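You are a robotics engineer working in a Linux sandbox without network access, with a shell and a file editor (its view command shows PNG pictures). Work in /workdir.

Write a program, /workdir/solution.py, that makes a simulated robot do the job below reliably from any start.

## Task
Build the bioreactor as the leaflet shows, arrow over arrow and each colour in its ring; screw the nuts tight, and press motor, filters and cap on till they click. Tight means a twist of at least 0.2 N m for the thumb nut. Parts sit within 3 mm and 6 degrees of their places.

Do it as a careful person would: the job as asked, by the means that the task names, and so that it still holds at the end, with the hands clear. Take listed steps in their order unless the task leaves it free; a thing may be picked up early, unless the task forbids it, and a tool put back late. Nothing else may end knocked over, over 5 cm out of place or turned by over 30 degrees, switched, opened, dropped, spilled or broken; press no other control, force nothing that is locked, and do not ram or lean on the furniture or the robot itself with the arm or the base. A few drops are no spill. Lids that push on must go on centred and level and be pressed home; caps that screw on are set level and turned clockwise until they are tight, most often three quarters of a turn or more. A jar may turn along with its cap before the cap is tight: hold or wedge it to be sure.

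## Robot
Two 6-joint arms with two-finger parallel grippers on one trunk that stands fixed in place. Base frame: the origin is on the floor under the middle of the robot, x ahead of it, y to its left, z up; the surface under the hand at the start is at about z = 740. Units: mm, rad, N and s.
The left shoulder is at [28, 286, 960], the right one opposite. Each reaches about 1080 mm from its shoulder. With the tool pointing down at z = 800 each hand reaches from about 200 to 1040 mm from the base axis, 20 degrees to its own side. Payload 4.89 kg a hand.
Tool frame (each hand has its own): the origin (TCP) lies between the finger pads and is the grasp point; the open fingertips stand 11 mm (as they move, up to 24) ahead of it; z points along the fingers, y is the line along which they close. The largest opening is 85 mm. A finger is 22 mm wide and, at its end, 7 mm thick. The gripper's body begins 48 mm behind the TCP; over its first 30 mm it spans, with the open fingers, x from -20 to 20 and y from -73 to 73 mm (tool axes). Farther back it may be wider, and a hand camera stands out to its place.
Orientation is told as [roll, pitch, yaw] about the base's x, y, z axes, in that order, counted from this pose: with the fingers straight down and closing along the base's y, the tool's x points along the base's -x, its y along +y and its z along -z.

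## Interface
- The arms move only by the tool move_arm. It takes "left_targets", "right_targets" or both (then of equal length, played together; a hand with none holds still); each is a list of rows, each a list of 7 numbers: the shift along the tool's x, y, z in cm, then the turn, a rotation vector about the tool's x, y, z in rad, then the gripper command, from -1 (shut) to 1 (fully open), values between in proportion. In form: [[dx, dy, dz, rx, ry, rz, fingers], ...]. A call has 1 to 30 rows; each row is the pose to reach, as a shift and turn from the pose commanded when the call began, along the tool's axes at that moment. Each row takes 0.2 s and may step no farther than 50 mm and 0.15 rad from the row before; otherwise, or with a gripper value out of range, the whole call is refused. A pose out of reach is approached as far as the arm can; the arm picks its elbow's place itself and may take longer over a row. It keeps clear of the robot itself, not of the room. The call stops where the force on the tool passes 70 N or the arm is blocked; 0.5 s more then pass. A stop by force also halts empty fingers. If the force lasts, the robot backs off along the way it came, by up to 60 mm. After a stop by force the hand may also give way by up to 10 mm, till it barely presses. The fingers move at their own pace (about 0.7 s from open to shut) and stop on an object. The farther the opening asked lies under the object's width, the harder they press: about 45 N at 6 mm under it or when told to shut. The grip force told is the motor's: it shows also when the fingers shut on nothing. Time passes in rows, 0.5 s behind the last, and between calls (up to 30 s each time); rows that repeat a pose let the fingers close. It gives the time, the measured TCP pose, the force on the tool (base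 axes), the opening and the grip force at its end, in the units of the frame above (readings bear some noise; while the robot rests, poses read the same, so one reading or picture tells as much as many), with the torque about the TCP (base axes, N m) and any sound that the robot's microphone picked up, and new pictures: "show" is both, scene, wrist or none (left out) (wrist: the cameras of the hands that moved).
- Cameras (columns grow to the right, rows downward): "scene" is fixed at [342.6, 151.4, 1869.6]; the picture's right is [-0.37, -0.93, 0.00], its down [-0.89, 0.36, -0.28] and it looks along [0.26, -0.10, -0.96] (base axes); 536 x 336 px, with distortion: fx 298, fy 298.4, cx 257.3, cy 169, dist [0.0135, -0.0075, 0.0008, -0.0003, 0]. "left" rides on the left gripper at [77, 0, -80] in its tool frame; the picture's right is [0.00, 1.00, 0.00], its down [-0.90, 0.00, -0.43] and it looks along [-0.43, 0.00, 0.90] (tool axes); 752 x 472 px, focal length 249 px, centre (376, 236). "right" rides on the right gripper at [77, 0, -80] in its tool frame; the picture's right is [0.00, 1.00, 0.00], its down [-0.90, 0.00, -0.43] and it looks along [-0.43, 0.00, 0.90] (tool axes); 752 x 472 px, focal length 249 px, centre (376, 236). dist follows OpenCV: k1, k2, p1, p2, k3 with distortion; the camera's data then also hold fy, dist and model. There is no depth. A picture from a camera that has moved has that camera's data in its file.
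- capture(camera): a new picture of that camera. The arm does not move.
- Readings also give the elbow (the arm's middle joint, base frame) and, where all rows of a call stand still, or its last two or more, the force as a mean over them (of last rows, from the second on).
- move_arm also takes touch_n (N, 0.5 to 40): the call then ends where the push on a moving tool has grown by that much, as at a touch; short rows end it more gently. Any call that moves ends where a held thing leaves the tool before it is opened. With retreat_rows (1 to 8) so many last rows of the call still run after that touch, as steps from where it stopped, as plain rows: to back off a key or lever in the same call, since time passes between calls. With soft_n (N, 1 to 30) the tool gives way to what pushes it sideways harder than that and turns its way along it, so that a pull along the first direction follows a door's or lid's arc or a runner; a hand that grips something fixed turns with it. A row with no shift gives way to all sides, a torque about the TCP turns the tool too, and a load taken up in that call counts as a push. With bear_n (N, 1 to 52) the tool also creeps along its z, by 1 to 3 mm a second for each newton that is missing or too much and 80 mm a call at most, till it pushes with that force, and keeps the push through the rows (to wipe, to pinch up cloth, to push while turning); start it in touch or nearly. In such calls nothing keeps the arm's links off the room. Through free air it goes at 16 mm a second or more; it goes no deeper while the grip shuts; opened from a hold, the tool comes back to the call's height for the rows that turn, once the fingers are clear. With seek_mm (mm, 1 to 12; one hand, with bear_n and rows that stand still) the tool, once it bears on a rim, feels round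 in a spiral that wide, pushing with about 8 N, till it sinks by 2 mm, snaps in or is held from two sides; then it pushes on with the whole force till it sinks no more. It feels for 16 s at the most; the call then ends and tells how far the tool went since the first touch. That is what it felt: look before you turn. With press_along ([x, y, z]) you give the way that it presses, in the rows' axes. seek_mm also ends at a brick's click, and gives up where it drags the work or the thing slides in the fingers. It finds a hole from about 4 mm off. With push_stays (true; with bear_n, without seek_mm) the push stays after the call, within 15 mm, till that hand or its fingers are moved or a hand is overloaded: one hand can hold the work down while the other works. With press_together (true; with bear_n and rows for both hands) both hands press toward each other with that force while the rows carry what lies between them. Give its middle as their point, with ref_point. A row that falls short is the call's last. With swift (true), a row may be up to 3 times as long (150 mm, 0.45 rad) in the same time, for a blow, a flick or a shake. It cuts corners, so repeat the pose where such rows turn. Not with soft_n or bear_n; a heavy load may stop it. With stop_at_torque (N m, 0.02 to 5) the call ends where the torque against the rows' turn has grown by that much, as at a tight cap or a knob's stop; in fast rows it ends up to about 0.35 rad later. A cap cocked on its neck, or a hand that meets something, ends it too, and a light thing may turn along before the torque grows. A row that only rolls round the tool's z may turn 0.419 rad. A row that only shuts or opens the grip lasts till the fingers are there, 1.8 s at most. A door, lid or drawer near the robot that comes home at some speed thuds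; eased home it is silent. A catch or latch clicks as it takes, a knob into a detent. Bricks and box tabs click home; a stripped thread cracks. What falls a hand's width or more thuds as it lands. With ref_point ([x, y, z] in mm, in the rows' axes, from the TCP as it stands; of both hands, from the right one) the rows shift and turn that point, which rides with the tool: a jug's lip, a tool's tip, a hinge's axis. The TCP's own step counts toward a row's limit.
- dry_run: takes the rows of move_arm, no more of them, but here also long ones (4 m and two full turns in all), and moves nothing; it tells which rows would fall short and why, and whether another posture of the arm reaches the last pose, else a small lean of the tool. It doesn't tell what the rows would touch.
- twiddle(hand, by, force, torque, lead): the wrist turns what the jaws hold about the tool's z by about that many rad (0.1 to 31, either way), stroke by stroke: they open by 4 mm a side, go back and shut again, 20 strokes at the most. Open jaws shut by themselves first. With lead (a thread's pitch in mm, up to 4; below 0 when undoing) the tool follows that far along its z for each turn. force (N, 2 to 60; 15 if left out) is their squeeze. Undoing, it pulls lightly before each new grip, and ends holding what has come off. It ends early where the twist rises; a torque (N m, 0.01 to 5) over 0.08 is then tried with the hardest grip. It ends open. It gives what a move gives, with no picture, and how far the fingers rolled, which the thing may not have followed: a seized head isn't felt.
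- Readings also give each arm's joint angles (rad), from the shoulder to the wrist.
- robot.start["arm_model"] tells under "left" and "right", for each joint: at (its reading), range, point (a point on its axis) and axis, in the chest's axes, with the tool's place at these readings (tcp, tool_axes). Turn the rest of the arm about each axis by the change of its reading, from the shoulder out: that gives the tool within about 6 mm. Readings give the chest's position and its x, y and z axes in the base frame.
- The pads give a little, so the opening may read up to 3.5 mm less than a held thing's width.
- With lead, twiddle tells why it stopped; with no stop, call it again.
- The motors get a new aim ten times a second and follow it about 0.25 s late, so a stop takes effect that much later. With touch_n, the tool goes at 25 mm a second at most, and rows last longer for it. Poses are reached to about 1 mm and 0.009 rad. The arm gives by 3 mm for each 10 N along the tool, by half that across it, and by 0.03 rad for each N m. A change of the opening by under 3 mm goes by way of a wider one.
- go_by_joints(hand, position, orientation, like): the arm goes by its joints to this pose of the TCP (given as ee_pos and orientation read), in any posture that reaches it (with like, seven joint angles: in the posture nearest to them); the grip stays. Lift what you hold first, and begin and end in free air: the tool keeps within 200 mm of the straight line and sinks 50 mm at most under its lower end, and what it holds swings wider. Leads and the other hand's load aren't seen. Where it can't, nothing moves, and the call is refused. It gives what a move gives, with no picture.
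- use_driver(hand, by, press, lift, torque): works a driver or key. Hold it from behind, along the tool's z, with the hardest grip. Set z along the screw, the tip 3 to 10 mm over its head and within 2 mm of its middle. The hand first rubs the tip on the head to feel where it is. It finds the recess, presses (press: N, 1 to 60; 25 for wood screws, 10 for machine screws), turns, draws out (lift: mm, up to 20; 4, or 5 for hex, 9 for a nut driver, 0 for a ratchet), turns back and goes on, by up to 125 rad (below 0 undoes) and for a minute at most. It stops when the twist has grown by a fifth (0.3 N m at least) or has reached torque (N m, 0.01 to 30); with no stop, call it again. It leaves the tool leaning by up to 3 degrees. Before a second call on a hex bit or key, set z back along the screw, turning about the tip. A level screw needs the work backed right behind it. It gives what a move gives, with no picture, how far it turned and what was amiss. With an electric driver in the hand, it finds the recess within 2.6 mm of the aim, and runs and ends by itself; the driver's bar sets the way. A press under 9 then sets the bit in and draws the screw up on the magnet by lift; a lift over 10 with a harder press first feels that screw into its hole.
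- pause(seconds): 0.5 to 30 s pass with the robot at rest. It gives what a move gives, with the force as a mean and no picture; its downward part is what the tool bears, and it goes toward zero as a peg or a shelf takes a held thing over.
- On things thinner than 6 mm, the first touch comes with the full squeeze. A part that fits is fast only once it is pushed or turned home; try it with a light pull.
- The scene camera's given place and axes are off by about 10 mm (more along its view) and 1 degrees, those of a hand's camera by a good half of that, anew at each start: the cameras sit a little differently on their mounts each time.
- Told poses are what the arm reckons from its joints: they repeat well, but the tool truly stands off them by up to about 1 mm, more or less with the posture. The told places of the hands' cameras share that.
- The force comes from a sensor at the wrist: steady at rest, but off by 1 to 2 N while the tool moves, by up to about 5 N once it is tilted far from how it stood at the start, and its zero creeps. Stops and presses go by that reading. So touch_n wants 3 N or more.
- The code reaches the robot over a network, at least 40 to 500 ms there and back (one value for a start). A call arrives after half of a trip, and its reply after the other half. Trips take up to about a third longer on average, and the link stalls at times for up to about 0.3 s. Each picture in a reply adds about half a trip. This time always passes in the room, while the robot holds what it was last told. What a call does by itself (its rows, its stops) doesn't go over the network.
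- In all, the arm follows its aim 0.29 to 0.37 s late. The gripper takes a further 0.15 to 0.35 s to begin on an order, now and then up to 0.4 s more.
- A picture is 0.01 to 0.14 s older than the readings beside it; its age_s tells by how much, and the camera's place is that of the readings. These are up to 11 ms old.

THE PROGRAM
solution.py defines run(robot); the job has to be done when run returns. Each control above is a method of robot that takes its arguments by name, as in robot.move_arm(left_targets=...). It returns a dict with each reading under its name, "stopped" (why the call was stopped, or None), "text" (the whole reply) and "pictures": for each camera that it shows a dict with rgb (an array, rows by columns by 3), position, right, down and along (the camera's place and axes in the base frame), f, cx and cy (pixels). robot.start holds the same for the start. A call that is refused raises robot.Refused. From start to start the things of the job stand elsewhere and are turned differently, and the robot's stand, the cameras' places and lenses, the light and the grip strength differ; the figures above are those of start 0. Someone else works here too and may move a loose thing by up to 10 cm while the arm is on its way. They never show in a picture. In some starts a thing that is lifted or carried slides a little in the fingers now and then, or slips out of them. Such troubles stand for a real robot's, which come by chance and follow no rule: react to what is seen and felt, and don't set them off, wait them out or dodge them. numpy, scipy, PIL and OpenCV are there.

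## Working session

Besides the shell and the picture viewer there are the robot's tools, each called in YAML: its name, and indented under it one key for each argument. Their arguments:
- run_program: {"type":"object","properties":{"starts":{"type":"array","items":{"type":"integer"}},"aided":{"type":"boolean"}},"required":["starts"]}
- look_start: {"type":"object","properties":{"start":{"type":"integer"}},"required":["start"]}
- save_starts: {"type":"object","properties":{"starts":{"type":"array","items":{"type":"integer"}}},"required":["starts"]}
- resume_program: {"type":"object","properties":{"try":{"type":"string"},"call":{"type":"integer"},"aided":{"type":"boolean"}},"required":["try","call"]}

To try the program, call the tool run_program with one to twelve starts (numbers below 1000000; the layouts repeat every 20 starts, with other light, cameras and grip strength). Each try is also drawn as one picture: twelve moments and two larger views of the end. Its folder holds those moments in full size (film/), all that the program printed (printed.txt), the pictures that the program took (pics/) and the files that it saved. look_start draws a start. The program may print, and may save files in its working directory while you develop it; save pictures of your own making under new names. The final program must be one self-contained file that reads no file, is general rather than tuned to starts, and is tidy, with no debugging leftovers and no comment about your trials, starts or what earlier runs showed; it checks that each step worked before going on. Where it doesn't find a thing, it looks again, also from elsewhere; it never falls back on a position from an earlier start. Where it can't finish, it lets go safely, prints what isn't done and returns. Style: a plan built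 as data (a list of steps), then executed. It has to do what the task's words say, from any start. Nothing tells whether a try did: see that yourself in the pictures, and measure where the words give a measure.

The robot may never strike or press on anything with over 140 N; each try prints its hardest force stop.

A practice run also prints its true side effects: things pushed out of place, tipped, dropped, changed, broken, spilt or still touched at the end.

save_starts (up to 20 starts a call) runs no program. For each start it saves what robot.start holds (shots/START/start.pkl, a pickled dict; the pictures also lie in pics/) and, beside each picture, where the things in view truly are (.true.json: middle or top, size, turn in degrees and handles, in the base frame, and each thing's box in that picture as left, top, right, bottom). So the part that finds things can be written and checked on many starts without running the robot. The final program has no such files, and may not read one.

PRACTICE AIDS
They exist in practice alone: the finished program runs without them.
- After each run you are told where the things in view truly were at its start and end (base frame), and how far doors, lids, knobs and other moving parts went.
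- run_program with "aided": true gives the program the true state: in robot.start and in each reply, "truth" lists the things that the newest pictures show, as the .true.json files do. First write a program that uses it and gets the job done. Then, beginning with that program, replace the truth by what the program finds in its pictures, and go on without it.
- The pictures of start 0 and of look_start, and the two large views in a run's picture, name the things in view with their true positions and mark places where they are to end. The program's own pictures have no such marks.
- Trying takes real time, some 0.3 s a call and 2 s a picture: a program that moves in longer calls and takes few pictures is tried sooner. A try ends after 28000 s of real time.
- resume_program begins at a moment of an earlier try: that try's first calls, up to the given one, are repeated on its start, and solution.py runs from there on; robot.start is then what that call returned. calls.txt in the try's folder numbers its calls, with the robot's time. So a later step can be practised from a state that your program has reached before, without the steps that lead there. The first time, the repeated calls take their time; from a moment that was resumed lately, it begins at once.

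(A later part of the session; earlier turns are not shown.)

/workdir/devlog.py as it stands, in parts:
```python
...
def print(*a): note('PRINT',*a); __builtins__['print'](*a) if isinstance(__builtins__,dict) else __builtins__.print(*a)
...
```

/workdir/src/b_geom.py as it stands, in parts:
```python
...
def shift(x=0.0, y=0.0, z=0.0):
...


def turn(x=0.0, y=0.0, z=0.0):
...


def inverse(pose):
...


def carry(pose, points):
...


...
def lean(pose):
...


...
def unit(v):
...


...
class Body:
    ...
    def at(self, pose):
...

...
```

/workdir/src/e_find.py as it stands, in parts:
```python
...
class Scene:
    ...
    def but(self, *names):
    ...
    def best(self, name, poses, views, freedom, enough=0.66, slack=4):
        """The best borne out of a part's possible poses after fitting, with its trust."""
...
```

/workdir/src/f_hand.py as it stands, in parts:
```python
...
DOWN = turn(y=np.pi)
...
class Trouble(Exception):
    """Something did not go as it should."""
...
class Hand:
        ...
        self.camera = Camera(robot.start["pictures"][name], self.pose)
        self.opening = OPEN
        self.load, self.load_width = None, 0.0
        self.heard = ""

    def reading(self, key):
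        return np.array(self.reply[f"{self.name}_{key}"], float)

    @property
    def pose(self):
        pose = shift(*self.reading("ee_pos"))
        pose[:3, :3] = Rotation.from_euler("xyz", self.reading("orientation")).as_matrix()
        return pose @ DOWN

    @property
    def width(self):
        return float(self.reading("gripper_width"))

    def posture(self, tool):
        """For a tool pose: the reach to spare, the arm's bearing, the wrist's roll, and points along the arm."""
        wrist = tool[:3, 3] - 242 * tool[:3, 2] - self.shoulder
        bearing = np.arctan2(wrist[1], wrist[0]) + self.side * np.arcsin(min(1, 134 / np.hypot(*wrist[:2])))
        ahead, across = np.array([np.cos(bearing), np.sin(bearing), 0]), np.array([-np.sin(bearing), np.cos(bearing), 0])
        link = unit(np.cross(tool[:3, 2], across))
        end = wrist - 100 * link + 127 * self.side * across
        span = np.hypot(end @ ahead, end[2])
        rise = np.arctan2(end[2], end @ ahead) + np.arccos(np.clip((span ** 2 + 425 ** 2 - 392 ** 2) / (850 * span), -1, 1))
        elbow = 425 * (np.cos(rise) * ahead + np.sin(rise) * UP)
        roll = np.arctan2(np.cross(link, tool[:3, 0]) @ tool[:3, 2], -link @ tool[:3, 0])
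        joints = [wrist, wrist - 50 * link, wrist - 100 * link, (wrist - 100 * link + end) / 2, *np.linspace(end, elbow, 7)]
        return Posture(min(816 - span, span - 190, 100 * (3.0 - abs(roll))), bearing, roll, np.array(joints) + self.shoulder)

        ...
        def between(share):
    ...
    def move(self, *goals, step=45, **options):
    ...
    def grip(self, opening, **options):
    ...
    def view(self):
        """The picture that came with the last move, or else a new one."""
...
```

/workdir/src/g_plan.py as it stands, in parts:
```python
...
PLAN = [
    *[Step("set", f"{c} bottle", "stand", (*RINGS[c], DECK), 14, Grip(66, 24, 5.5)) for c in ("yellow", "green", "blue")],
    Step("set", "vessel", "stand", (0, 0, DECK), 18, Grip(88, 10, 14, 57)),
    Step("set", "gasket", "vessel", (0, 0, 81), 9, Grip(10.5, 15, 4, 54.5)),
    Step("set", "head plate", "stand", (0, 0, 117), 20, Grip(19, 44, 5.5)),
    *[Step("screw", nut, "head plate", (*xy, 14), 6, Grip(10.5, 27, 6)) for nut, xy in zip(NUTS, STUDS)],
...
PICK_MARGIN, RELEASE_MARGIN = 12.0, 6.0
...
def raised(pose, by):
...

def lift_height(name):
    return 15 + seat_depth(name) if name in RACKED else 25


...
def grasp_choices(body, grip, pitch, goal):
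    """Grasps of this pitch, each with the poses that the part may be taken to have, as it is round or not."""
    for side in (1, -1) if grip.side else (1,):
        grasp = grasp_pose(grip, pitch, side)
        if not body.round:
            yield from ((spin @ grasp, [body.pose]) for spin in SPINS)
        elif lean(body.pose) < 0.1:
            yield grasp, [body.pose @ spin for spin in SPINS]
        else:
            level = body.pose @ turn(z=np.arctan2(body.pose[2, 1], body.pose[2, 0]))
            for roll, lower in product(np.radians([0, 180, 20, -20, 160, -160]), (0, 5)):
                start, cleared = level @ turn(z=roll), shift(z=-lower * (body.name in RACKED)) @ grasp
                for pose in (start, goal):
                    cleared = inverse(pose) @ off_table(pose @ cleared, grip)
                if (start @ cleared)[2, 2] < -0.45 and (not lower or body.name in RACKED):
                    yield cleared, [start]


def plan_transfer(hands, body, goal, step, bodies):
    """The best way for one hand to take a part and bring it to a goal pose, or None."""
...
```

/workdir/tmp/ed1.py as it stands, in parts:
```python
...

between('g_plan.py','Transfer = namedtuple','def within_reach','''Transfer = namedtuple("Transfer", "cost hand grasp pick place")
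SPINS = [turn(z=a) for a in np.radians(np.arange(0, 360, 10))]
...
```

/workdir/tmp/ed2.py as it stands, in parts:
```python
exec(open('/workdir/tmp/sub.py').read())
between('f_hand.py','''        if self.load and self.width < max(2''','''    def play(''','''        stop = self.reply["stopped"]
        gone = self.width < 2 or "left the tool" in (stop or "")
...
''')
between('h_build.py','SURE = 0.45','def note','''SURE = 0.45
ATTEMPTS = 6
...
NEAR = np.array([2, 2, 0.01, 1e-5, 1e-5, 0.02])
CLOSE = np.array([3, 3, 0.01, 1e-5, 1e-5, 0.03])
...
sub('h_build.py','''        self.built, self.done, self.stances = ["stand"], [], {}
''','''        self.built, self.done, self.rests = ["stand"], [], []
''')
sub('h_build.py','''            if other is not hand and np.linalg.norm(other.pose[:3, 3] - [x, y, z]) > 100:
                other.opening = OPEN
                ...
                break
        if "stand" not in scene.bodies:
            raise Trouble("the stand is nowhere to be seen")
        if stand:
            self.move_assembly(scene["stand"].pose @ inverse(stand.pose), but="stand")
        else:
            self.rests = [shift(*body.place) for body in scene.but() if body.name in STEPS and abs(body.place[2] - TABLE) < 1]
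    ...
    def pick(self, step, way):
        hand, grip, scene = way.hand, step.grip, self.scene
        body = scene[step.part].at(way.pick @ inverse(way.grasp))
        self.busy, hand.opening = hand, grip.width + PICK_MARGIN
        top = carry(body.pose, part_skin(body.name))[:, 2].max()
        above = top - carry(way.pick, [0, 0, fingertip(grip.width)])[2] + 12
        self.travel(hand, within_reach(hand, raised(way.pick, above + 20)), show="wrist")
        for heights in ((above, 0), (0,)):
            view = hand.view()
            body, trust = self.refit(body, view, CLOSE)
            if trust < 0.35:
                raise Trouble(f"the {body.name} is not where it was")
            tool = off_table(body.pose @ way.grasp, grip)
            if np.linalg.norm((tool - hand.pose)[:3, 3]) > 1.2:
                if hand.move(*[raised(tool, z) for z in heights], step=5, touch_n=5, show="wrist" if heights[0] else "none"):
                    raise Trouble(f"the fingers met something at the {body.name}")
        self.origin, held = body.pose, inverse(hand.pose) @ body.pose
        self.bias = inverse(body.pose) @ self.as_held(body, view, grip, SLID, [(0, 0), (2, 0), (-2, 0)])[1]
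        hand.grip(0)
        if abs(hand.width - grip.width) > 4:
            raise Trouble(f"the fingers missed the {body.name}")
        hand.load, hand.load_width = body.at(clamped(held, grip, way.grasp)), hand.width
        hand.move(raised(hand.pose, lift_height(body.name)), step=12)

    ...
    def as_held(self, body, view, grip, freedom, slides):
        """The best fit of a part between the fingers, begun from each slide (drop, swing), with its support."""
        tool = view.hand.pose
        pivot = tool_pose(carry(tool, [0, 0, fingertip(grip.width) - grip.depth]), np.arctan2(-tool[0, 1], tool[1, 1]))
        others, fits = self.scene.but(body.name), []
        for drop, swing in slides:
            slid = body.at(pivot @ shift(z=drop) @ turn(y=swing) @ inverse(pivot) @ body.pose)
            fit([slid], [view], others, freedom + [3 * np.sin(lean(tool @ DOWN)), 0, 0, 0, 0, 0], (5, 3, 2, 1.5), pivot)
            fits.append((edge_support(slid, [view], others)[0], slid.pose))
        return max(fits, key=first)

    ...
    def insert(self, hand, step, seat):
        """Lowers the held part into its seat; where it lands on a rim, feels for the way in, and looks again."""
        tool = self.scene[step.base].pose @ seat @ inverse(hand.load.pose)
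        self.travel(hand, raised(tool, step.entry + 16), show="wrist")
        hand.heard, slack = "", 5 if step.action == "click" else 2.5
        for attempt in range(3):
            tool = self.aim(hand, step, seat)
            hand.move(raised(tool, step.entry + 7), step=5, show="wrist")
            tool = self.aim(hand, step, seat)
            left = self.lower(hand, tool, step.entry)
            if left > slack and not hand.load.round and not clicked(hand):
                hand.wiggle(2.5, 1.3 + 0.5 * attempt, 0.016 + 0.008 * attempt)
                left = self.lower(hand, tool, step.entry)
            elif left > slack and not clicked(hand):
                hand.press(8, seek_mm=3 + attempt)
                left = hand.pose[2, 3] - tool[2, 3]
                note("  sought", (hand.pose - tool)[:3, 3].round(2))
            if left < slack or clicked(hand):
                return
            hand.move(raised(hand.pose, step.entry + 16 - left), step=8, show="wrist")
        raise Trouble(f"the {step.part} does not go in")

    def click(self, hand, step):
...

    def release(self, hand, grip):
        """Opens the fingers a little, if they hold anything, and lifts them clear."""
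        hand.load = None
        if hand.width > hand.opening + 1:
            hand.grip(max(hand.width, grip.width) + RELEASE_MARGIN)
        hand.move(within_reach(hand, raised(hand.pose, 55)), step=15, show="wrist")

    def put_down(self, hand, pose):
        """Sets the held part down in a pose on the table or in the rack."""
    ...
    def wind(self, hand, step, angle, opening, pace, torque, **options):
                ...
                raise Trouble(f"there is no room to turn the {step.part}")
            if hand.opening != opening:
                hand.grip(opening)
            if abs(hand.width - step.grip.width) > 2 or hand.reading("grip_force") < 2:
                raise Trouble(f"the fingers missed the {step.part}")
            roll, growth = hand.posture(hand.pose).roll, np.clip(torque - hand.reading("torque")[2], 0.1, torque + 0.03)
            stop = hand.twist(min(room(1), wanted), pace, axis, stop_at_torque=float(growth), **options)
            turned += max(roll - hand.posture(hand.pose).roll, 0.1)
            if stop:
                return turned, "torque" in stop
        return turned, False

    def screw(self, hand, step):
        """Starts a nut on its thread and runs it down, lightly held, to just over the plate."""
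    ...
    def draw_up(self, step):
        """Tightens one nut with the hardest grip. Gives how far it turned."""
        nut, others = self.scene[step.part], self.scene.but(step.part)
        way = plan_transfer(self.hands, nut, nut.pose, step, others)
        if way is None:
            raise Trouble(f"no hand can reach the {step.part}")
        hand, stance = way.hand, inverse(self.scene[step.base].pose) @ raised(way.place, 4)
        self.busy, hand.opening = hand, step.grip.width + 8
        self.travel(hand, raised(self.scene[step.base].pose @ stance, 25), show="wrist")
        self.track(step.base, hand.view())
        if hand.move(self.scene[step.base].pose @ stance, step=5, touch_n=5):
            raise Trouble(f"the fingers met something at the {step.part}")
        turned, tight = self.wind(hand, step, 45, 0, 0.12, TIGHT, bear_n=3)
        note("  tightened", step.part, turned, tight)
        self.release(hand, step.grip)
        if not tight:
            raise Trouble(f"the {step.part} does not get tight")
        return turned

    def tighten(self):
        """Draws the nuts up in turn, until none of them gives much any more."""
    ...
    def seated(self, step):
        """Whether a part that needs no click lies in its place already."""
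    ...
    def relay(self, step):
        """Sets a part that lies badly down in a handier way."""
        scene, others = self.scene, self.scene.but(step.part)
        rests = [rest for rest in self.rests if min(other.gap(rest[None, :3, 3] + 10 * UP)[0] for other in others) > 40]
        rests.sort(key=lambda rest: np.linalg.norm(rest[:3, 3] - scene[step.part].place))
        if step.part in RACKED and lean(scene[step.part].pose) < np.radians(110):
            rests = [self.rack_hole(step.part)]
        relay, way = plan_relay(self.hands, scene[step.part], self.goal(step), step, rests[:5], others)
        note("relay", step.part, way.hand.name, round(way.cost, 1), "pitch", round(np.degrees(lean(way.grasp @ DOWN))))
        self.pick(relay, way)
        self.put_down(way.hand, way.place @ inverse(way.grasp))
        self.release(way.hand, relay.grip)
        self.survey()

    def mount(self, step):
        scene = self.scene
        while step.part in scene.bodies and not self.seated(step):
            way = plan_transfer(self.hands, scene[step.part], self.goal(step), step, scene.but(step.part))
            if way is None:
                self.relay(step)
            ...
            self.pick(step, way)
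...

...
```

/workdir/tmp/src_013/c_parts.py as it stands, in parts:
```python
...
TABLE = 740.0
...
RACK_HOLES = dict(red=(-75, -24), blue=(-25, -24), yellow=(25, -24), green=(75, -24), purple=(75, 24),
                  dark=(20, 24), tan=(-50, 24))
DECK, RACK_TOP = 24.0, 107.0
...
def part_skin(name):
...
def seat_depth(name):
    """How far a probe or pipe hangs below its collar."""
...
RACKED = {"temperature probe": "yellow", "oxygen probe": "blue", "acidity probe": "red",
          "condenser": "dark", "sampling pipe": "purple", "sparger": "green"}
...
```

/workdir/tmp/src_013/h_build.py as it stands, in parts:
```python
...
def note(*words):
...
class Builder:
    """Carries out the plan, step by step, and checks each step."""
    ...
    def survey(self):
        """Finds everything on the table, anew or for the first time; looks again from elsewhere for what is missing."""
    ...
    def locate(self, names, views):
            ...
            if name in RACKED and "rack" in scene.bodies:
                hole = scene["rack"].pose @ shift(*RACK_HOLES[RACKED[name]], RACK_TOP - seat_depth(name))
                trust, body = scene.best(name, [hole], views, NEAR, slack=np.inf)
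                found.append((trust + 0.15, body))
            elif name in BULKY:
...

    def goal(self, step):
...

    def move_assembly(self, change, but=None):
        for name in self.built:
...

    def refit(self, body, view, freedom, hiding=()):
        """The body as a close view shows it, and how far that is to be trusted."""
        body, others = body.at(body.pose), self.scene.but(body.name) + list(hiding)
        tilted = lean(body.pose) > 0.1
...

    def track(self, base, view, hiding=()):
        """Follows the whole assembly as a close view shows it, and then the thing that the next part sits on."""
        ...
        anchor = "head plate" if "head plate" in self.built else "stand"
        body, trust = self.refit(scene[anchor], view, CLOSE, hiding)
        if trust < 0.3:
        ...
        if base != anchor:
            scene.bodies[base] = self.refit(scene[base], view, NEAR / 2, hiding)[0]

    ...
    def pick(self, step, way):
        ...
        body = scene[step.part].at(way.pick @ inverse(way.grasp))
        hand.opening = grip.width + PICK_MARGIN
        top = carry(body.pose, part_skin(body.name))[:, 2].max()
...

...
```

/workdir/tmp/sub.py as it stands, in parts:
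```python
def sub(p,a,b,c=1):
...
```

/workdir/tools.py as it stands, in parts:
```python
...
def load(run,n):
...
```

```bash
cd /workdir && cat >> tmp/ed2.py <<'EOF'
between('h_build.py','    def mount(self, step):',None,'''    def check(self, step, seat, view):
        """Makes sure, in a view from just above, that the part has stayed in its seat."""
        scene = self.scene
        self.track(step.base, view)
        scene[step.part].pose = scene[step.base].pose @ seat
        body, trust = self.refit(scene[step.part], view, NEAR)
        if trust < 0.3 or np.linalg.norm(body.place - scene[step.part].place) > 3.5:
            raise Trouble(f"the {step.part} is not in its place")
        scene.bodies[step.part] = body

    def mount(self, step):
        scene = self.scene
        way = plan_transfer(self.hands, scene[step.part], self.goal(step), step, scene.but(step.part))
        if way is None:
            self.relay(step)
            raise Trouble(f"the {step.part} had to be set down first")
        note("step", step.part, way.hand.name, round(way.cost, 1), "pitch", round(np.degrees(lean(way.grasp @ DOWN))))
        seat = inverse(scene[step.base].pose) @ way.place @ inverse(way.grasp)
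        self.pick(step, way)
        self.insert(way.hand, step, seat)
        if step.action == "click":
            self.click(way.hand, step)
        if step.action == "screw":
            self.screw(way.hand, step)
            seat = seat @ shift(z=-step.entry)
        self.release(way.hand)
        scene[step.part].pose = scene[step.base].pose @ seat
        if step.action != "click":
            self.check(step, seat, way.hand.view())

    def do(self, step):
        if step.action == "tighten":
            return self.tighten()
        if step.part not in self.scene.bodies:
            raise Trouble(f"the {step.part} is nowhere to be seen")
        if not self.seated(step):
            self.mount(step)
        self.built.append(step.part)

    def let_go(self, hand):
        """Puts what the hand still holds back where it was taken, or else straight down, and lifts the hand clear."""
        try:
            if hand.load:
                self.put_down(hand, self.origin)
        except Trouble as trouble:
            print("While letting go:", trouble)
            if hand.load:
                height = carry(hand.pose @ hand.load.pose, part_skin(hand.load.name))[:, 2].min() - TABLE
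                hand.load = None
                hand.move(raised(hand.pose, -height), step=4, touch_n=5)
        if hand.pose[2, 3] < TABLE + 280 or hand.opening == 0:
            self.release(hand)

    def attempt(self, step):
        """Does a step; after any trouble lets go, looks at everything anew and tries again."""
        for attempt in range(ATTEMPTS):
            try:
                if attempt or not self.scene.bodies:
                    self.survey()
                self.do(step)
                return True
            except Trouble as trouble:
                print(f"{step.part}: {trouble}")
                for hand in self.hands:
                    self.let_go(hand)
                self.scene.bodies.pop(step.part, None)
        return False


def run(robot):
    builder, steps = Builder(robot), list(PLAN)
    try:
        while steps and builder.attempt(steps[0]):
            steps.pop(0)
        for hand in builder.hands:
            builder.park(hand)
    except Trouble as trouble:
        print(trouble)
    print("Not done: " + ", ".join(f"{step.action} {step.part}" for step in steps) if steps else "The bioreactor is built.")
''')
sub('h_build.py','''        self.release(way.hand, relay.grip)
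        self.survey()
''','''        self.release(way.hand)
''')
sub('h_build.py','''    def release(self, hand, grip):''','''    def release(self, hand):''')
sub('h_build.py','''hand.grip(max(hand.width, grip.width) + RELEASE_MARGIN)''','''hand.grip(hand.width + RELEASE_MARGIN)''')
sub('h_build.py','''        self.release(hand, step.grip)
''','''        self.release(hand)
''')
sub('h_build.py','''        self.built, self.done, self.rests = ["stand"], [], []
        self.busy, self.origin, self.bias = self.hands[0], None, None
''','''        self.built, self.rests = ["stand"], []
        self.origin = self.bias = None
''')
sub('h_build.py','self.busy, hand.opening = hand, grip.width + PICK_MARGIN','hand.opening = grip.width + PICK_MARGIN')
sub('h_build.py','self.busy, hand.opening = hand, step.grip.width + 8','hand.opening = step.grip.width + 8')
sub('h_build.py','''        nut, others = self.scene[step.part], self.scene.but(step.part)
''','''        nut, others = self.scene[step.part].at(self.goal(step) @ shift(z=-step.entry)), self.scene.but(step.part)
''')
sub('h_build.py','''            if stop:
                return turned, "torque" in stop
''','''            tight = "torque" in (stop or "") or hand.reading("torque")[2] > 0.85 * torque
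            if stop or tight:
                return turned, tight
''')
sub('h_build.py','''        if "stand" not in scene.bodies:
            raise Trouble("the stand is nowhere to be seen")
''','''        if "stand" not in scene.bodies:
            if stand:
                scene.bodies["stand"] = stand
            raise Trouble("the stand is nowhere to be seen")
''')
sub('h_build.py','''                hole = scene["rack"].pose @ shift(*RACK_HOLES[RACKED[name]], RACK_TOP - seat_depth(name))
                trust, body = scene.best(name, [hole], views, NEAR, slack=np.inf)
''','''                trust, body = scene.best(name, [self.rack_hole(name)], views, NEAR, slack=np.inf)
''')
sub('h_build.py','''    def move_assembly(''','''    def rack_hole(self, name):
        return self.scene["rack"].pose @ shift(*RACK_HOLES[RACKED[name]], RACK_TOP - seat_depth(name))

    def move_assembly(''')
sub('h_build.py','''    def refit(self, body, view, freedom, hiding=()):''','''    def refit(self, body, view, freedom):''')
sub('h_build.py','self.scene.but(body.name) + list(hiding)','self.scene.but(body.name)')
sub('h_build.py','def track(self, base, view, hiding=()):','def track(self, base, view):')
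sub('h_build.py','view, CLOSE, hiding)','view, CLOSE)')
sub('h_build.py','view, NEAR / 2, hiding)','view, NEAR / 2)')
sub('h_build.py','clicked(hand)','hand.clicked',0)
sub('f_hand.py','''    def posture(self''','''    @property
    def clicked(self):
        return "snap" in self.heard or "click" in self.heard

    def posture(self''')
sub('g_plan.py','''def lift_height(''','''def clamped(held, grip, grasp):
    """A part's pose in the tool frame, once the pads have centred it and squared it up."""
    centre, axis = carry(held, [0, np.sign(grasp[1, 3]) * grip.side, grip.z]), held[:3, 2]
    return shift(centre[0], 0, centre[2]) @ turn(*np.cross(axis, unit(axis * [1, 0, 1]))) @ shift(*-centre) @ held


def lift_height(''')
sub('g_plan.py','''                if (start @ cleared)[2, 2] < -0.45 and (not lower or body.name in RACKED):''','''                if (start @ cleared)[2, 2] < -0.45:''')
sub('g_plan.py','''(0, 5)):
                start, cleared = level @ turn(z=roll), shift(z=-lower * (body.name in RACKED)) @ grasp''','''(0, 5) if body.name in RACKED else (0,)):
                start, cleared = level @ turn(z=roll), shift(z=-lower) @ grasp''')
EOF
python3 tmp/ed2.py && sed -n '/# ---- the steps/,$p' src/h_build.py | head -40; grep -h -A3 "step gasket" runs/013_start1/calls.log >/dev/null; grep -A8 "step gasket" runs/013_start1/calls.log | grep -o "w=[0-9.]* g=[0-9.]*"; cat tmp/t7.py | head -20; ls tmp/scene*.pkl
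```

```text
    # ---- the steps

    def seated(self, step):
        """Whether a part that needs no click lies in its place already."""
        offset = inverse(self.goal(step)) @ self.scene[step.part].pose
        keyed = self.scene[step.part].round or abs(heading(offset)) < 0.1
        return step.action != "click" and keyed and lean(offset) < 0.1 and np.hypot(*offset[:2, 3]) < 2.5 and offset[2, 3] < 2.5

    def relay(self, step):
        """Sets a part that lies badly down in a handier way."""
        scene, others = self.scene, self.scene.but(step.part)
        rests = [rest for rest in self.rests if min(other.gap(rest[None, :3, 3] + 10 * UP)[0] for other in others) > 40]
        rests.sort(key=lambda rest: np.linalg.norm(rest[:3, 3] - scene[step.part].place))
        if step.part in RACKED and lean(scene[step.part].pose) < np.radians(110):
            rests = [self.rack_hole(step.part)]
        relay, way = plan_relay(self.hands, scene[step.part], self.goal(step), step, rests[:5], others)
        note("relay", step.part, way.hand.name, round(way.cost, 1), "pitch", round(np.degrees(lean(way.grasp @ DOWN))))
        self.pick(relay, way)
        self.put_down(way.hand, way.place @ inverse(way.grasp))
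        self.release(way.hand)

    def check(self, step, seat, view):
        """Makes sure, in a view from just above, that the part has stayed in its seat."""
        scene = self.scene
        self.track(step.base, view)
        scene[step.part].pose = scene[step.base].pose @ seat
        body, trust = self.refit(scene[step.part], view, NEAR)
        if trust < 0.3 or np.linalg.norm(body.place - scene[step.part].place) > 3.5:
            raise Trouble(f"the {step.part} is not in its place")
        scene.bodies[step.part] = body

    def mount(self, step):
        scene = self.scene
        way = plan_transfer(self.hands, scene[step.part], self.goal(step), step, scene.but(step.part))
        if way is None:
            self.relay(step)
            raise Trouble(f"the {step.part} had to be set down first")
        note("step", step.part, way.hand.name, round(way.cost, 1), "pitch", round(np.degrees(lean(way.grasp @ DOWN))))
        seat = inverse(scene[step.base].pose) @ way.place @ inverse(way.grasp)
        self.pick(step, way)
w=27.3 g=0.0
w=27.3 g=0.0
w=15.9 g=30.4
w=15.9 g=30.8
w=15.9 g=31.0
exec(open('/workdir/tmp/t1.py').read())
def ld(n):
    V,cams=survey(n)
    for h,m in pickle.load(open(f'tmp/mount{n}.pkl','rb')).items(): cams[h].mount=m
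    S=Scene(); S.bodies={k:Body(k,SHAPES[k],p) for k,p in pickle.load(open(f'tmp/scene{n}.pkl','rb')).items()}
    return V,S
if __name__=='__main__' and len(sys.argv)==1:
  V,S=ld(8)
  ims=[draw(V[k],[S['leaflet'],S['motor']],s=0.8,box=(0,0,752,472)) for k in (0,1,4,5,7,8)]
  V,S=ld(4); b=S['stirrer']; print(show(b),[q for q in truth(4) if 'stirr' in q['name']])
  ims+=[draw(v,[b],s=-370) for v in nearest_views(b.middle,V)[:3]]
  V,S=ld(5); b=S['yellow bottle']
  ims+=[draw(v,[b],s=-370) for v in nearest_views(b.middle,V)[:3]]
  TL.mont(ims,3,'tmp/m.png')
tmp/scene0.pkl
tmp/scene1.pkl
tmp/scene2.pkl
tmp/scene3.pkl
tmp/scene4.pkl
tmp/scene5.pkl
tmp/scene6.pkl
tmp/scene7.pkl
tmp/scene8.pkl
tmp/scene9.pkl
```

```bash
cd /workdir && ls && wc -l src/* && cat mk.py devlog.py
```

```text
dev.py
devlog.py
ex.py
lg
lib0.py
mk.py
pics
runs
shots
solution.py
src
start0
tmp
tools.py
   14 src/a_head.py
  181 src/b_geom.py
  129 src/c_parts.py
  217 src/d_vision.py
  189 src/e_find.py
  179 src/f_hand.py
  195 src/g_plan.py
  447 src/h_build.py
 1551 total
"""mk.py [until=PART] [resume=RUN:CALL] [extra=file]  -> development solution.py"""
import sys,glob,pickle,base64,numpy as np
a=dict(x.split('=',1) for x in sys.argv[1:])
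s=''.join(open(f).read() for f in sorted(glob.glob('/workdir/src/*.py')))
state=None; n0=0
if 'resume' in a:
    run,n=a['resume'].split(':'); n0=int(n)
    st=pickle.load(open(f'/workdir/runs/{run}/state_{int(a.get("state",n0)):04d}.pkl','rb'))
    s0=pickle.load(open('/workdir/shots/0/start.pkl','rb'))
    def plain(x):
        if isinstance(x,np.ndarray): return x.tolist()
        if isinstance(x,dict): return {k:plain(v) for k,v in x.items()}
        if isinstance(x,(list,tuple)): return [plain(v) for v in x]
        return x
    st['start']={'arm_model':s0['arm_model'],'chest position':s0['chest position'],'pictures':{c:{k:v for k,v in p.items() if k!='rgb'} for c,p in s0['pictures'].items()}}
    state=base64.b64encode(pickle.dumps(plain(st))).decode()
key=lambda n: round(pickle.load(open(f'/workdir/shots/{n}/start.pkl','rb'))['left_ee_pos'][0])
s+=f"\n_SKIP={ {key(k[4:]):v.split(',') for k,v in a.items() if k.startswith('skip')} }\n_UNTILS={ {key(k[5:]):v for k,v in a.items() if k.startswith('until') and k!='until'} }\n"
if 'extra' in a: s+='\n'+open(a['extra']).read()
s+=f"\n_STATE={state!r}\n_N0={n0}\n_UNTIL={a.get('until')!r}\n_RESURVEY={'resurvey' in a or (state is not None and st['part']=='survey')}\n"+open('/workdir/devlog.py').read()
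open('/workdir/solution.py','w').write(s)
compile(s,'solution.py','exec')
# ---- development wrapper (not part of the final program)
import pickle as _pk, base64 as _b64, traceback as _tb, time as _time
class _Log:
    def __init__(s,r):
        s._r=r; s.start=r.start; s.Refused=r.Refused; s.n=_N0; s.f=open('calls.log','w'); s.p=open('replies.pkl','wb'); s.keep(None,None,r.start)
    def keep(s,name,k,o):
        o=dict(o); o['pictures']={c:{**p,'rgb':cv2.imencode('.png',p['rgb'])[1]} for c,p in (o.get('pictures') or {}).items()}
        _pk.dump((s.n,name,k,o),s.p); s.p.flush()
    def __getattr__(s,name):
        fn=getattr(s._r,name)
        def call(**k):
            o=fn(**k); s.n+=1; s.keep(name,k,o)
            h=k.get('hand') or k.get('camera') or ('left' if 'left_targets' in k else 'right')
            opt=' '.join(f'{a}={np.round(b,2) if isinstance(b,(list,float)) else b}' for a,b in k.items() if not a.endswith('_targets') and b!='none')
            rows=k.get(h+'_targets')
            line=f"#{s.n} {name if name!='move_arm' else ''}{h[0]} {opt}"
            if rows: line+=f" n={len(rows)} {[round(v,2) for v in rows[-1]]}".replace(', ',',').replace('-0.0,','0,').replace('0.0,','0,')
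            if h+'_ee_pos' in o:
                line+=f" -> t={o['time']} p={o[h+'_ee_pos']} o={o[h+'_orientation']} F={o[h+'_force']} T={o[h+'_torque']} w={o[h+'_gripper_width']} g={o[h+'_grip_force']}".replace(', ',',')
                ex=[l for l in o['text'].split('\n') if l and not l.startswith(('left_','right_','time','chest','left joints','right joints','pictures','stopped'))]
                if o['stopped']: line+=f" STOP={o['stopped'].split(';')[0]}"
                if ex: line+=f" {ex}"
            s.f.write(line+'\n'); s.f.flush()
            return o
        return call
def print(*a): note('PRINT',*a); __builtins__['print'](*a) if isinstance(__builtins__,dict) else __builtins__.print(*a)
def note(*a):
    _LOG.f.write('   >> '+' '.join(str(x) for x in a)+'\n'); _LOG.f.flush()
_do=Builder.do
def _save(self,part):
    st=dict(n=_LOG.n,part=part,poses={k:b.pose for k,b in self.scene.bodies.items()},built=list(self.built),done=list(self.done),stances={k:(h.name,p) for k,(h,p) in self.stances.items()},cams={h.name:(h.camera.mount,h.camera.grey,h.opening) for h in self.hands})
    _pk.dump(st,open(f'state_{_LOG.n:04d}.pkl','wb')); note('STATE',_LOG.n,part,'cpu',round(_time.process_time()),'wall',round(_time.time()-_T0))
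_survey=Builder.survey
def _survey2(self):
    if _STATE and _LOG.n==_N0 and not _RESURVEY: return
    if self.scene.bodies: _save(self,'survey')
    return _survey(self)
Builder.survey=_survey2
def _do2(self,step):
    if any(w in step.part for w in _SKIP.get(_KEY,())): self.done.append(step.part); return
    _save(self,step.part)
    if step.part==_UNTIL or step.part==_UNTILS.get(_KEY): raise SystemError('until')
    return _do(self,step)
Builder.do=_do2
_init=Builder.__init__
def _init2(self,robot):
    if _STATE:
        st=_pk.loads(_b64.b64decode(_STATE)); robot.start={**st['start'],**{k:v for k,v in robot.start.items() if k!='pictures'},'pictures':st['start']['pictures']}
    _init(self,robot); globals()['_B']=self
    if _STATE:
        self.scene.bodies={k:Body(k,SHAPES[k],np.array(p)) for k,p in st['poses'].items()}; self.built=st['built']; self.done=st['done']; self.stances={k:([h for h in self.hands if h.name==n][0],np.array(p)) for k,(n,p) in st['stances'].items()}
        for h in self.hands:
            m,g,h.opening=st['cams'][h.name]; h.camera.mount=np.array(m); h.camera.grey=np.array(g,np.float32); h.reply={**h.reply,'pictures':{}}
Builder.__init__=_init2
_run=run
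def run(robot):
    global _LOG,_T0,_KEY
    _KEY=round(robot.start['left_ee_pos'][0])
    _T0=_time.time()
    np.set_printoptions(precision=3,suppress=True,linewidth=170)
    _LOG=_Log(robot)
    try: _run(_LOG)
    except SystemError: pass
    except Exception: note(_tb.format_exc()); print(_tb.format_exc()[-600:])
    note('END wall',round(_time.time()-_T0))
```

```bash
cd /workdir && cat src/a_head.py src/b_geom.py src/c_parts.py
```

```text
"""Builds the bench bioreactor of the leaflet with two arms and their hand cameras.

Every part is a set of tubes and boxes. The same shapes serve to find the part in
pictures, to keep the hands clear of it, and to check that it sits in its place.
Lengths are in mm, angles in rad, poses are 4 x 4 matrices in the base frame.
"""
from collections import namedtuple
from functools import cached_property, lru_cache
from itertools import product

import cv2
import numpy as np
from scipy.spatial.transform import Rotation

# ----------------------------------------------------------------------------- geometry

UP = np.array([0.0, 0.0, 1.0])
Tube = namedtuple("Tube", "colour r z0 z1 bore x y", defaults=(0.0, 0.0, 0.0))
Box = namedtuple("Box", "colour x0 x1 y0 y1 z0 z1")
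Line = namedtuple("Line", "colour a b")


def shift(x=0.0, y=0.0, z=0.0):
    pose = np.eye(4)
    pose[:3, 3] = x, y, z
    return pose


def turn(x=0.0, y=0.0, z=0.0):
    pose = np.eye(4)
    pose[:3, :3] = Rotation.from_rotvec([x, y, z]).as_matrix()
    return pose


def inverse(pose):
    return np.linalg.inv(pose)


def carry(pose, points):
    return np.asarray(points, float) @ pose[:3, :3].T + pose[:3, 3]


def rotvec(pose):
    return Rotation.from_matrix(pose[:3, :3]).as_rotvec()


def heading(pose):
    return np.arctan2(pose[1, 0], pose[0, 0])


def lean(pose):
    return np.arccos(np.clip(pose[2, 2], -1, 1))


def wrap(angle):
    return (angle + np.pi) % (2 * np.pi) - np.pi


def unit(v):
    return v / (np.linalg.norm(v, axis=-1, keepdims=True) + 1e-12)


def polar(r, degrees):
    return r * np.cos(np.radians(degrees)), r * np.sin(np.radians(degrees))


def first(entry):
    return entry[0]


def ramp(value, low, high):
    return np.clip((value - low) / (high - low), 0, 1)


def nudged(pose, step):
    """The pose shifted by step[:3] and turned about its own origin by step[3:], in base axes."""
    new = turn(*step[3:]) @ pose
    new[:3, 3] = pose[:3, 3] + step[:3]
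    return new


def slab(origin, rays, low, high):
    a, b = (low - origin) / rays, (high - origin) / rays
    return np.minimum(a, b), np.maximum(a, b)


class Body:
    """A rigid thing: its solids in its own frame, and its pose."""

    def __init__(self, name, solids, pose=None):
        self.name, self.solids, self.pose = name, solids, pose
        self.tubes = np.array([s[1:] for s in solids if isinstance(s, Tube)], float).reshape(-1, 6)
        self.boxes = np.array([s[1:] for s in solids if isinstance(s, Box)], float).reshape(-1, 6)
        r, z0, z1, _, x, y = self.tubes.T
        bounds = np.vstack([np.c_[x - r, x + r, y - r, y + r, z0, z1], self.boxes])
        self.low, self.high = bounds[:, ::2].min(0), bounds[:, 1::2].max(0)
        self.radius = np.linalg.norm(self.high - self.low) / 2
        self.round = not len(self.boxes) and not self.tubes[:, 4:].any()

    def at(self, pose):
        return Body(self.name, self.solids, pose)

    @property
    def place(self):
        return self.pose[:3, 3]

    @property
    def middle(self):
        return carry(self.pose, (self.low + self.high) / 2)

    def hides(self, eye, points, grow):
        """Which points lie behind this body, grown by some mm, as seen from the eye."""
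        rays = points - eye
        along = np.clip(rays @ (self.middle - eye) / np.sum(rays ** 2, 1), 0, 1)
        near = np.linalg.norm(eye + along[:, None] * rays - self.middle, axis=1) < self.radius + abs(grow)
        hidden = np.zeros(len(points), bool)
        if not near.any():
            return hidden
        o = carry(inverse(self.pose), eye)
        d = (rays[near] @ self.pose[:3, :3] + 1e-9).T[:, :, None]
        spans = [slab(o[k], d[k], self.boxes[:, 2 * k] - grow, self.boxes[:, 2 * k + 1] + grow) for k in range(3)]
        enter, leave = np.max([s[0] for s in spans], 0), np.min([s[1] for s in spans], 0)
        hit = np.any((enter < np.minimum(leave, 1)) & (leave > 0), 1)
        r, z0, z1, bore, x, y = self.tubes.T
        flat = d[0] ** 2 + d[1] ** 2
        mid = ((x - o[0]) * d[0] + (y - o[1]) * d[1]) / flat
        miss = (x - o[0]) ** 2 + (y - o[1]) ** 2 - mid ** 2 * flat
        outer = np.sqrt(np.maximum((r + grow) ** 2 - miss, 0) / flat)
        inner = np.sqrt(np.maximum(np.where(bore > 0, bore - grow, 0) ** 2 - miss, 0) / flat)
        enter, leave = slab(o[2], d[2], z0 - grow, z1 + grow)
        enter, leave = np.maximum(enter, mid - outer), np.minimum(leave, mid + outer)
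        enter = np.where(abs(enter - mid) < inner, mid + inner, enter)
        thick = z1 - z0 + 2 * grow > 0
        hidden[near] = hit | np.any((enter < np.minimum(leave, 1)) & (leave > 0) & thick, 1)
        return hidden

    def gap(self, points):
        """Distance of each point from the body; below zero inside it."""
        p = carry(inverse(self.pose), points)
        r, z0, z1, bore, x, y = self.tubes.T
        out = np.hypot(p[:, :1] - x, p[:, 1:2] - y)
        across = np.maximum(out - r, np.where(bore > 0, bore - out, -np.inf))
        height = np.maximum(z0 - p[:, 2:], p[:, 2:] - z1)
        tubes = np.hypot(np.maximum(across, 0), np.maximum(height, 0)) + np.minimum(np.maximum(across, height), 0)
        q = np.maximum(self.boxes[:, ::2] - p[:, None], p[:, None] - self.boxes[:, 1::2])
        boxes = np.linalg.norm(np.maximum(q, 0), axis=2) + np.minimum(q.max(2), 0)
        return np.hstack([tubes, boxes]).min(1)

    def skin(self, spacing):
        """Points all over the surface, in the body's frame."""
        def steps(a, b):
            return np.linspace(a, b, int(np.ceil((b - a) / spacing)) + 1)
        points = []
        for r, z0, z1, bore, x, y in self.tubes:
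            rings = [(r, z) for z in steps(z0, z1)] + [(s, z) for s in steps(bore, r)[:-1] for z in (z0, z1)]
            points += [circle(s, z, x, y, spacing)[0] for s, z in rings]
        for box in self.boxes:
            grid = np.stack(np.meshgrid(*[steps(*box[k:k + 2]) for k in (0, 2, 4)]), -1).reshape(-1, 3)
            points.append(grid[np.any((grid == box[::2]) | (grid == box[1::2]), 1)])
        return np.vstack(points)

    def outline(self, eye, spacing):
        """Points on the edges that may show from the eye, and the edges' directions (own frame)."""
        eye = carry(inverse(self.pose), eye)
        edges = []
        for s in self.solids:
            if s.colour is None:
                continue
            if isinstance(s, Tube):
                edges += [circle(r, z, s.x, s.y, spacing) for r in {s.r, s.bore} - {0} for z in {s.z0, s.z1}]
                bearing = np.arctan2(eye[1] - s.y, eye[0] - s.x)
                graze = np.arccos(min(1, s.r / (np.hypot(eye[0] - s.x, eye[1] - s.y) + 1e-9)))
                for a in (bearing - graze, bearing + graze) if graze > 0 and s.z1 - s.z0 > 2 else ():
                    x, y = s.x + s.r * np.cos(a), s.y + s.r * np.sin(a)
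                    edges.append(segment((x, y, s.z0), (x, y, s.z1), spacing))
            elif isinstance(s, Line):
                edges.append(segment(s.a, s.b, spacing))
            else:
                corners = np.array([[x, y, z] for x in s[1:3] for y in s[3:5] for z in s[5:7]])
                edges += [segment(corners[i], corners[i | bit], spacing)
                          for i in range(8) for bit in (1, 2, 4) if not i & bit]
        return np.vstack([e[0] for e in edges]), np.vstack([e[1] for e in edges])


def circle(r, z, x, y, spacing):
    a = np.linspace(0, 2 * np.pi, int(np.clip(2 * np.pi * r / spacing, 8, 96)), endpoint=False)
    return np.c_[x + r * np.cos(a), y + r * np.sin(a), z + 0 * a], np.c_[-np.sin(a), np.cos(a), 0 * a]


def segment(a, b, spacing):
    a, b = np.array(a, float), np.array(b, float)
    n = int(min(np.linalg.norm(b - a) / spacing, 30))
    return a + ((np.arange(n) + 0.5) / max(n, 1))[:, None] * (b - a), np.tile(unit(b - a), (n, 1))


# ----------------------------------------------------------------------------- the parts

TABLE = 740.0
STUDS = [polar(72, a) for a in (90, 215, 325)]
PORTS = {c: polar(38, 60 * k) for k, c in enumerate(("yellow", "purple", "dark", "green", "red", "blue"))}
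PORT_BORES = dict(yellow=4.5, purple=4.5, dark=6.6, green=4.5, red=7.6, blue=7.6)
RINGS = dict(green=(126, 48), yellow=(126, 0), blue=(126, -48))
RACK_HOLES = dict(red=(-75, -24), blue=(-25, -24), yellow=(25, -24), green=(75, -24), purple=(75, 24),
                  dark=(20, 24), tan=(-50, 24))
DECK, RACK_TOP = 24.0, 107.0
NUTS = ("nut 1", "nut 2", "nut 3")


def bottle(colour):
    return [Tube("label", 16.5, 0, 53), Tube(None, 14, 53, 60), Tube(colour, 12, 60, 73)]


def probe(colour, r):
    return [Tube("steel", r, 0, 79), Tube(colour, 8, 79, 109), Tube("steel", 5, 109, 119)]


def pipe(colour, length):
    return [Tube("steel", 3, 0, length), Tube(colour, 8, length, length + 20),
            Tube("steel", 3, length + 20, length + 30)]


def air_filter(colour):
    return [Tube("white", 6, 0, 11.5), Tube(None, 13.5, 11.5, 12.5), Tube(colour, 14, 12.5, 19.2),
            Tube("white", 14, 20, 20), Tube("white", 3, 20, 32)]


def on_leaflet(y, up):
    return up / 2, y, 12 + up * np.sqrt(0.75)


def frame_lines(y0, y1, up0, up1):
    corners = [on_leaflet(*c) for c in ((y0, up0), (y1, up0), (y1, up1), (y0, up1))]
    return [Line("print", corners[k - 1], corners[k]) for k in range(4)]


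SHAPES = {
    "stand": [Box("slate", -96, 154, -88, 92, 6, DECK), Tube("steel", 62, DECK, 42, 57.5)]
    + [Tube(c, 21.5, DECK, 38, 17.8, *xy) for c, xy in RINGS.items()]
    + [Tube("steel", r, z0, z1, 0, *xy) for xy in STUDS for r, z0, z1 in ((5, DECK, 116), (3, 116, 137))],
    "rack": [Box("white", -108.5, 108.5, -52.5, 52.5, 92, RACK_TOP), Box(None, -107, 107, -51, 51, 0, 92)],
    "leaflet": [Box(None, 3 + 0.577 * z, 175, -209, 209, z - 10, z + 12) for z in range(0, 260, 12)]
    + frame_lines(-166, -71, 9, 77) + frame_lines(-202, 202, 5, 267) + frame_lines(-202, 202, 92, 179),
    "head plate": [Tube("steel", 84, 0, 8, 18), Tube("steel", 22, 8, 25, 18)]
    + [Tube(c, 10.4, 8, 12, PORT_BORES[c], *xy) for c, xy in PORTS.items()]
    + [Tube("dark", 3.55, 8, 8, 0, *xy) for xy in STUDS],
    "strip": [Box("steel", -80, 80, -15, 15, 0, 9)] + [Tube("steel", 2.3, 9, 12, 0, x) for x in (-55, 0, 55)],
    "vessel": [Tube(None, 54.5, 0, 86, 52), Tube(None, 62, 86, 90, 52), Tube("glass", 62, 90, 90, 52),
               Tube("glass", 54.5, 0, 0)],
    "gasket": [Tube("red", 50, 0, 9, 47), Tube("red", 62, 9, 12, 47)],
    "stirrer": [Tube(None, 16, 0, 13), Tube("steel", 3, 13, 76), Tube("tan", 17.5, 76, 97), Tube("tan", 20.5, 97, 101),
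                Tube("tan", 14.5, 101, 118), Tube("steel", 4.5, 118, 128)],
    "temperature probe": probe("yellow", 3), "oxygen probe": probe("blue", 6), "acidity probe": probe("red", 6),
    "condenser": [Tube("steel", 5, 0, 15), Tube("dark", 10, 17, 29), Tube("steel", 10, 29, 64),
                  Tube("steel", 3, 64, 75)],
    "sampling pipe": pipe("purple", 71), "sparger": pipe("green", 83),
    "green bottle": bottle("green"), "yellow bottle": bottle("yellow"), "blue bottle": bottle("blue"),
    "motor": [Tube("steel", 15.5, 0, 10), Tube("dark", 15.5, 10, 46), Tube("dark", 13.5, 46, 48),
              Tube("steel", 4, 48, 53)],
    **{nut: [Tube(None, 7.5, 0, 5), Tube("dark", 13.3, 5, 16, 3.2)] for nut in NUTS},
    "cap": [Tube("purple", 5.5, 0, 8), Tube("purple", 6.5, 8, 18)],
    "exhaust filter": air_filter("dark"), "air filter": air_filter("green"),
}


@lru_cache(maxsize=None)
def part_skin(name):
    return Body(name, SHAPES[name]).skin(12)


def spot(colour, inner, outer, z, x=0.0, y=0.0):
    """A ring of colour, and its surround that is of another."""
    return [Mark(colour, inner, outer, x, y, z, 1), Mark(colour, outer + 3, outer + 9, x, y, z, -1)]


def seat_depth(name):
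    """How far a probe or pipe hangs below its collar."""
    return SHAPES[name][0].z1


Mark = namedtuple("Mark", "colour inner outer x y z weight")
RACKED = {"temperature probe": "yellow", "oxygen probe": "blue", "acidity probe": "red",
          "condenser": "dark", "sampling pipe": "purple", "sparger": "green"}
MARKS = {
    "stand": [m for c, xy in RINGS.items() for m in spot(c, 15, 22, 36, *xy)],
    "rack": [m for n, c in RACKED.items() if c != "dark" for m in spot(c, 0, 8, RACK_TOP + 15, *RACK_HOLES[c])],
    "leaflet": [Mark("dark", inner, outer, *on_leaflet(y, up), weight) for inner, outer, y, up, weight in (
        (0, 16, 30, 33, 1), (0, 9, -155, 25, 0.5), (0, 9, -155, 62, 0.5), (0, 6, -78, 16, 0.5), (0, 6, -78, 70, 0.5),
        (0, 14, -42, 45, -1), (0, 14, 98, 45, -1), (0, 10, -186, 45, -1))],
    "strip": [Mark("glass", 0, 2, x, y, 10, 1 if abs(y) == 15 else -1) for x in (-70, -28, 28, 70) for y in (-26, -15, 0, 15, 26)]
    + [Mark("glass", 0, 2, x, 0, 10, 2) for x in (-80, -55, 0, 55, 80)],
    "head plate": [m for c, xy in PORTS.items() for m in spot(c, 4, 10, 12, *xy)],
    "gasket": spot("red", 48, 61, 11),
    "vessel": [Mark("glass", 56, 63, 0, 0, 90, 1), Mark("glass", 66, 72, 0, 0, 90, -0.5), Mark("glass", 42, 49, 0, 0, 90, -0.5)],
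    "stirrer": spot("tan", 0, 17, 102),
    **{f"{c} bottle": spot(c, 0, 12, 69) for c in RINGS},
    "motor": spot("dark", 5, 15, 40),
    **{nut: spot("dark", 0, 13, 12) for nut in NUTS},
    "cap": spot("purple", 0, 6, 12),
    "air filter": spot("white", 0, 13, 20), "exhaust filter": spot("white", 0, 13, 20),
}


def fingertip(width):
    """How far the fingertips stand ahead of the TCP at this opening."""
    return np.sqrt(57.15 ** 2 - (width / 2 - 4.9) ** 2) - 32


def gripper(width, pose=None):
    """The fingers and their links in the tool frame, with the pads' clean edges as lines."""
    tip, w = fingertip(width), width / 2
    boxes = [(11, w, w + 7, tip - 37.5, tip), (8, w + 7, w + 14, tip - 40, tip - 6),
             (15, w, w + 22, tip - 50, tip - 38), (15, w + 15, w + 35, tip - 58, tip - 43),
             (20, min(w, 15), w + 14, -60, tip - 48), (11, w + 22, 48 + 0.7 * w, -60, tip - 55),
             (20, 0, 68 + 0.2 * w, -93, -58)]
    lines = [((x, y, tip - 36), (x, y, tip - 6)) for x, y in ((-11, w), (11, w + 1.45), (11, w + 6.65))]
    lines += [((-6, w, tip - 0.2), (6, w, tip - 0.2)), ((11, w + 2, tip - 37.5), (11, w + 6, tip - 37.5)),
              ((11, w + 1, tip - 3.3), (11, w + 6, tip - 3.3))]
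    solids = [Box(None, -20, 20, -30, 30, -100, -48)]
    for side in (1, -1):
        solids += [Box(None, -x, x, *sorted((side * y0, side * y1)), z0, z1) for x, y0, y1, z0, z1 in boxes]
        solids += [Line("dark", *(np.array(ends) * [1, side, 1])) for ends in lines]
    return Body("gripper", solids, pose)
```

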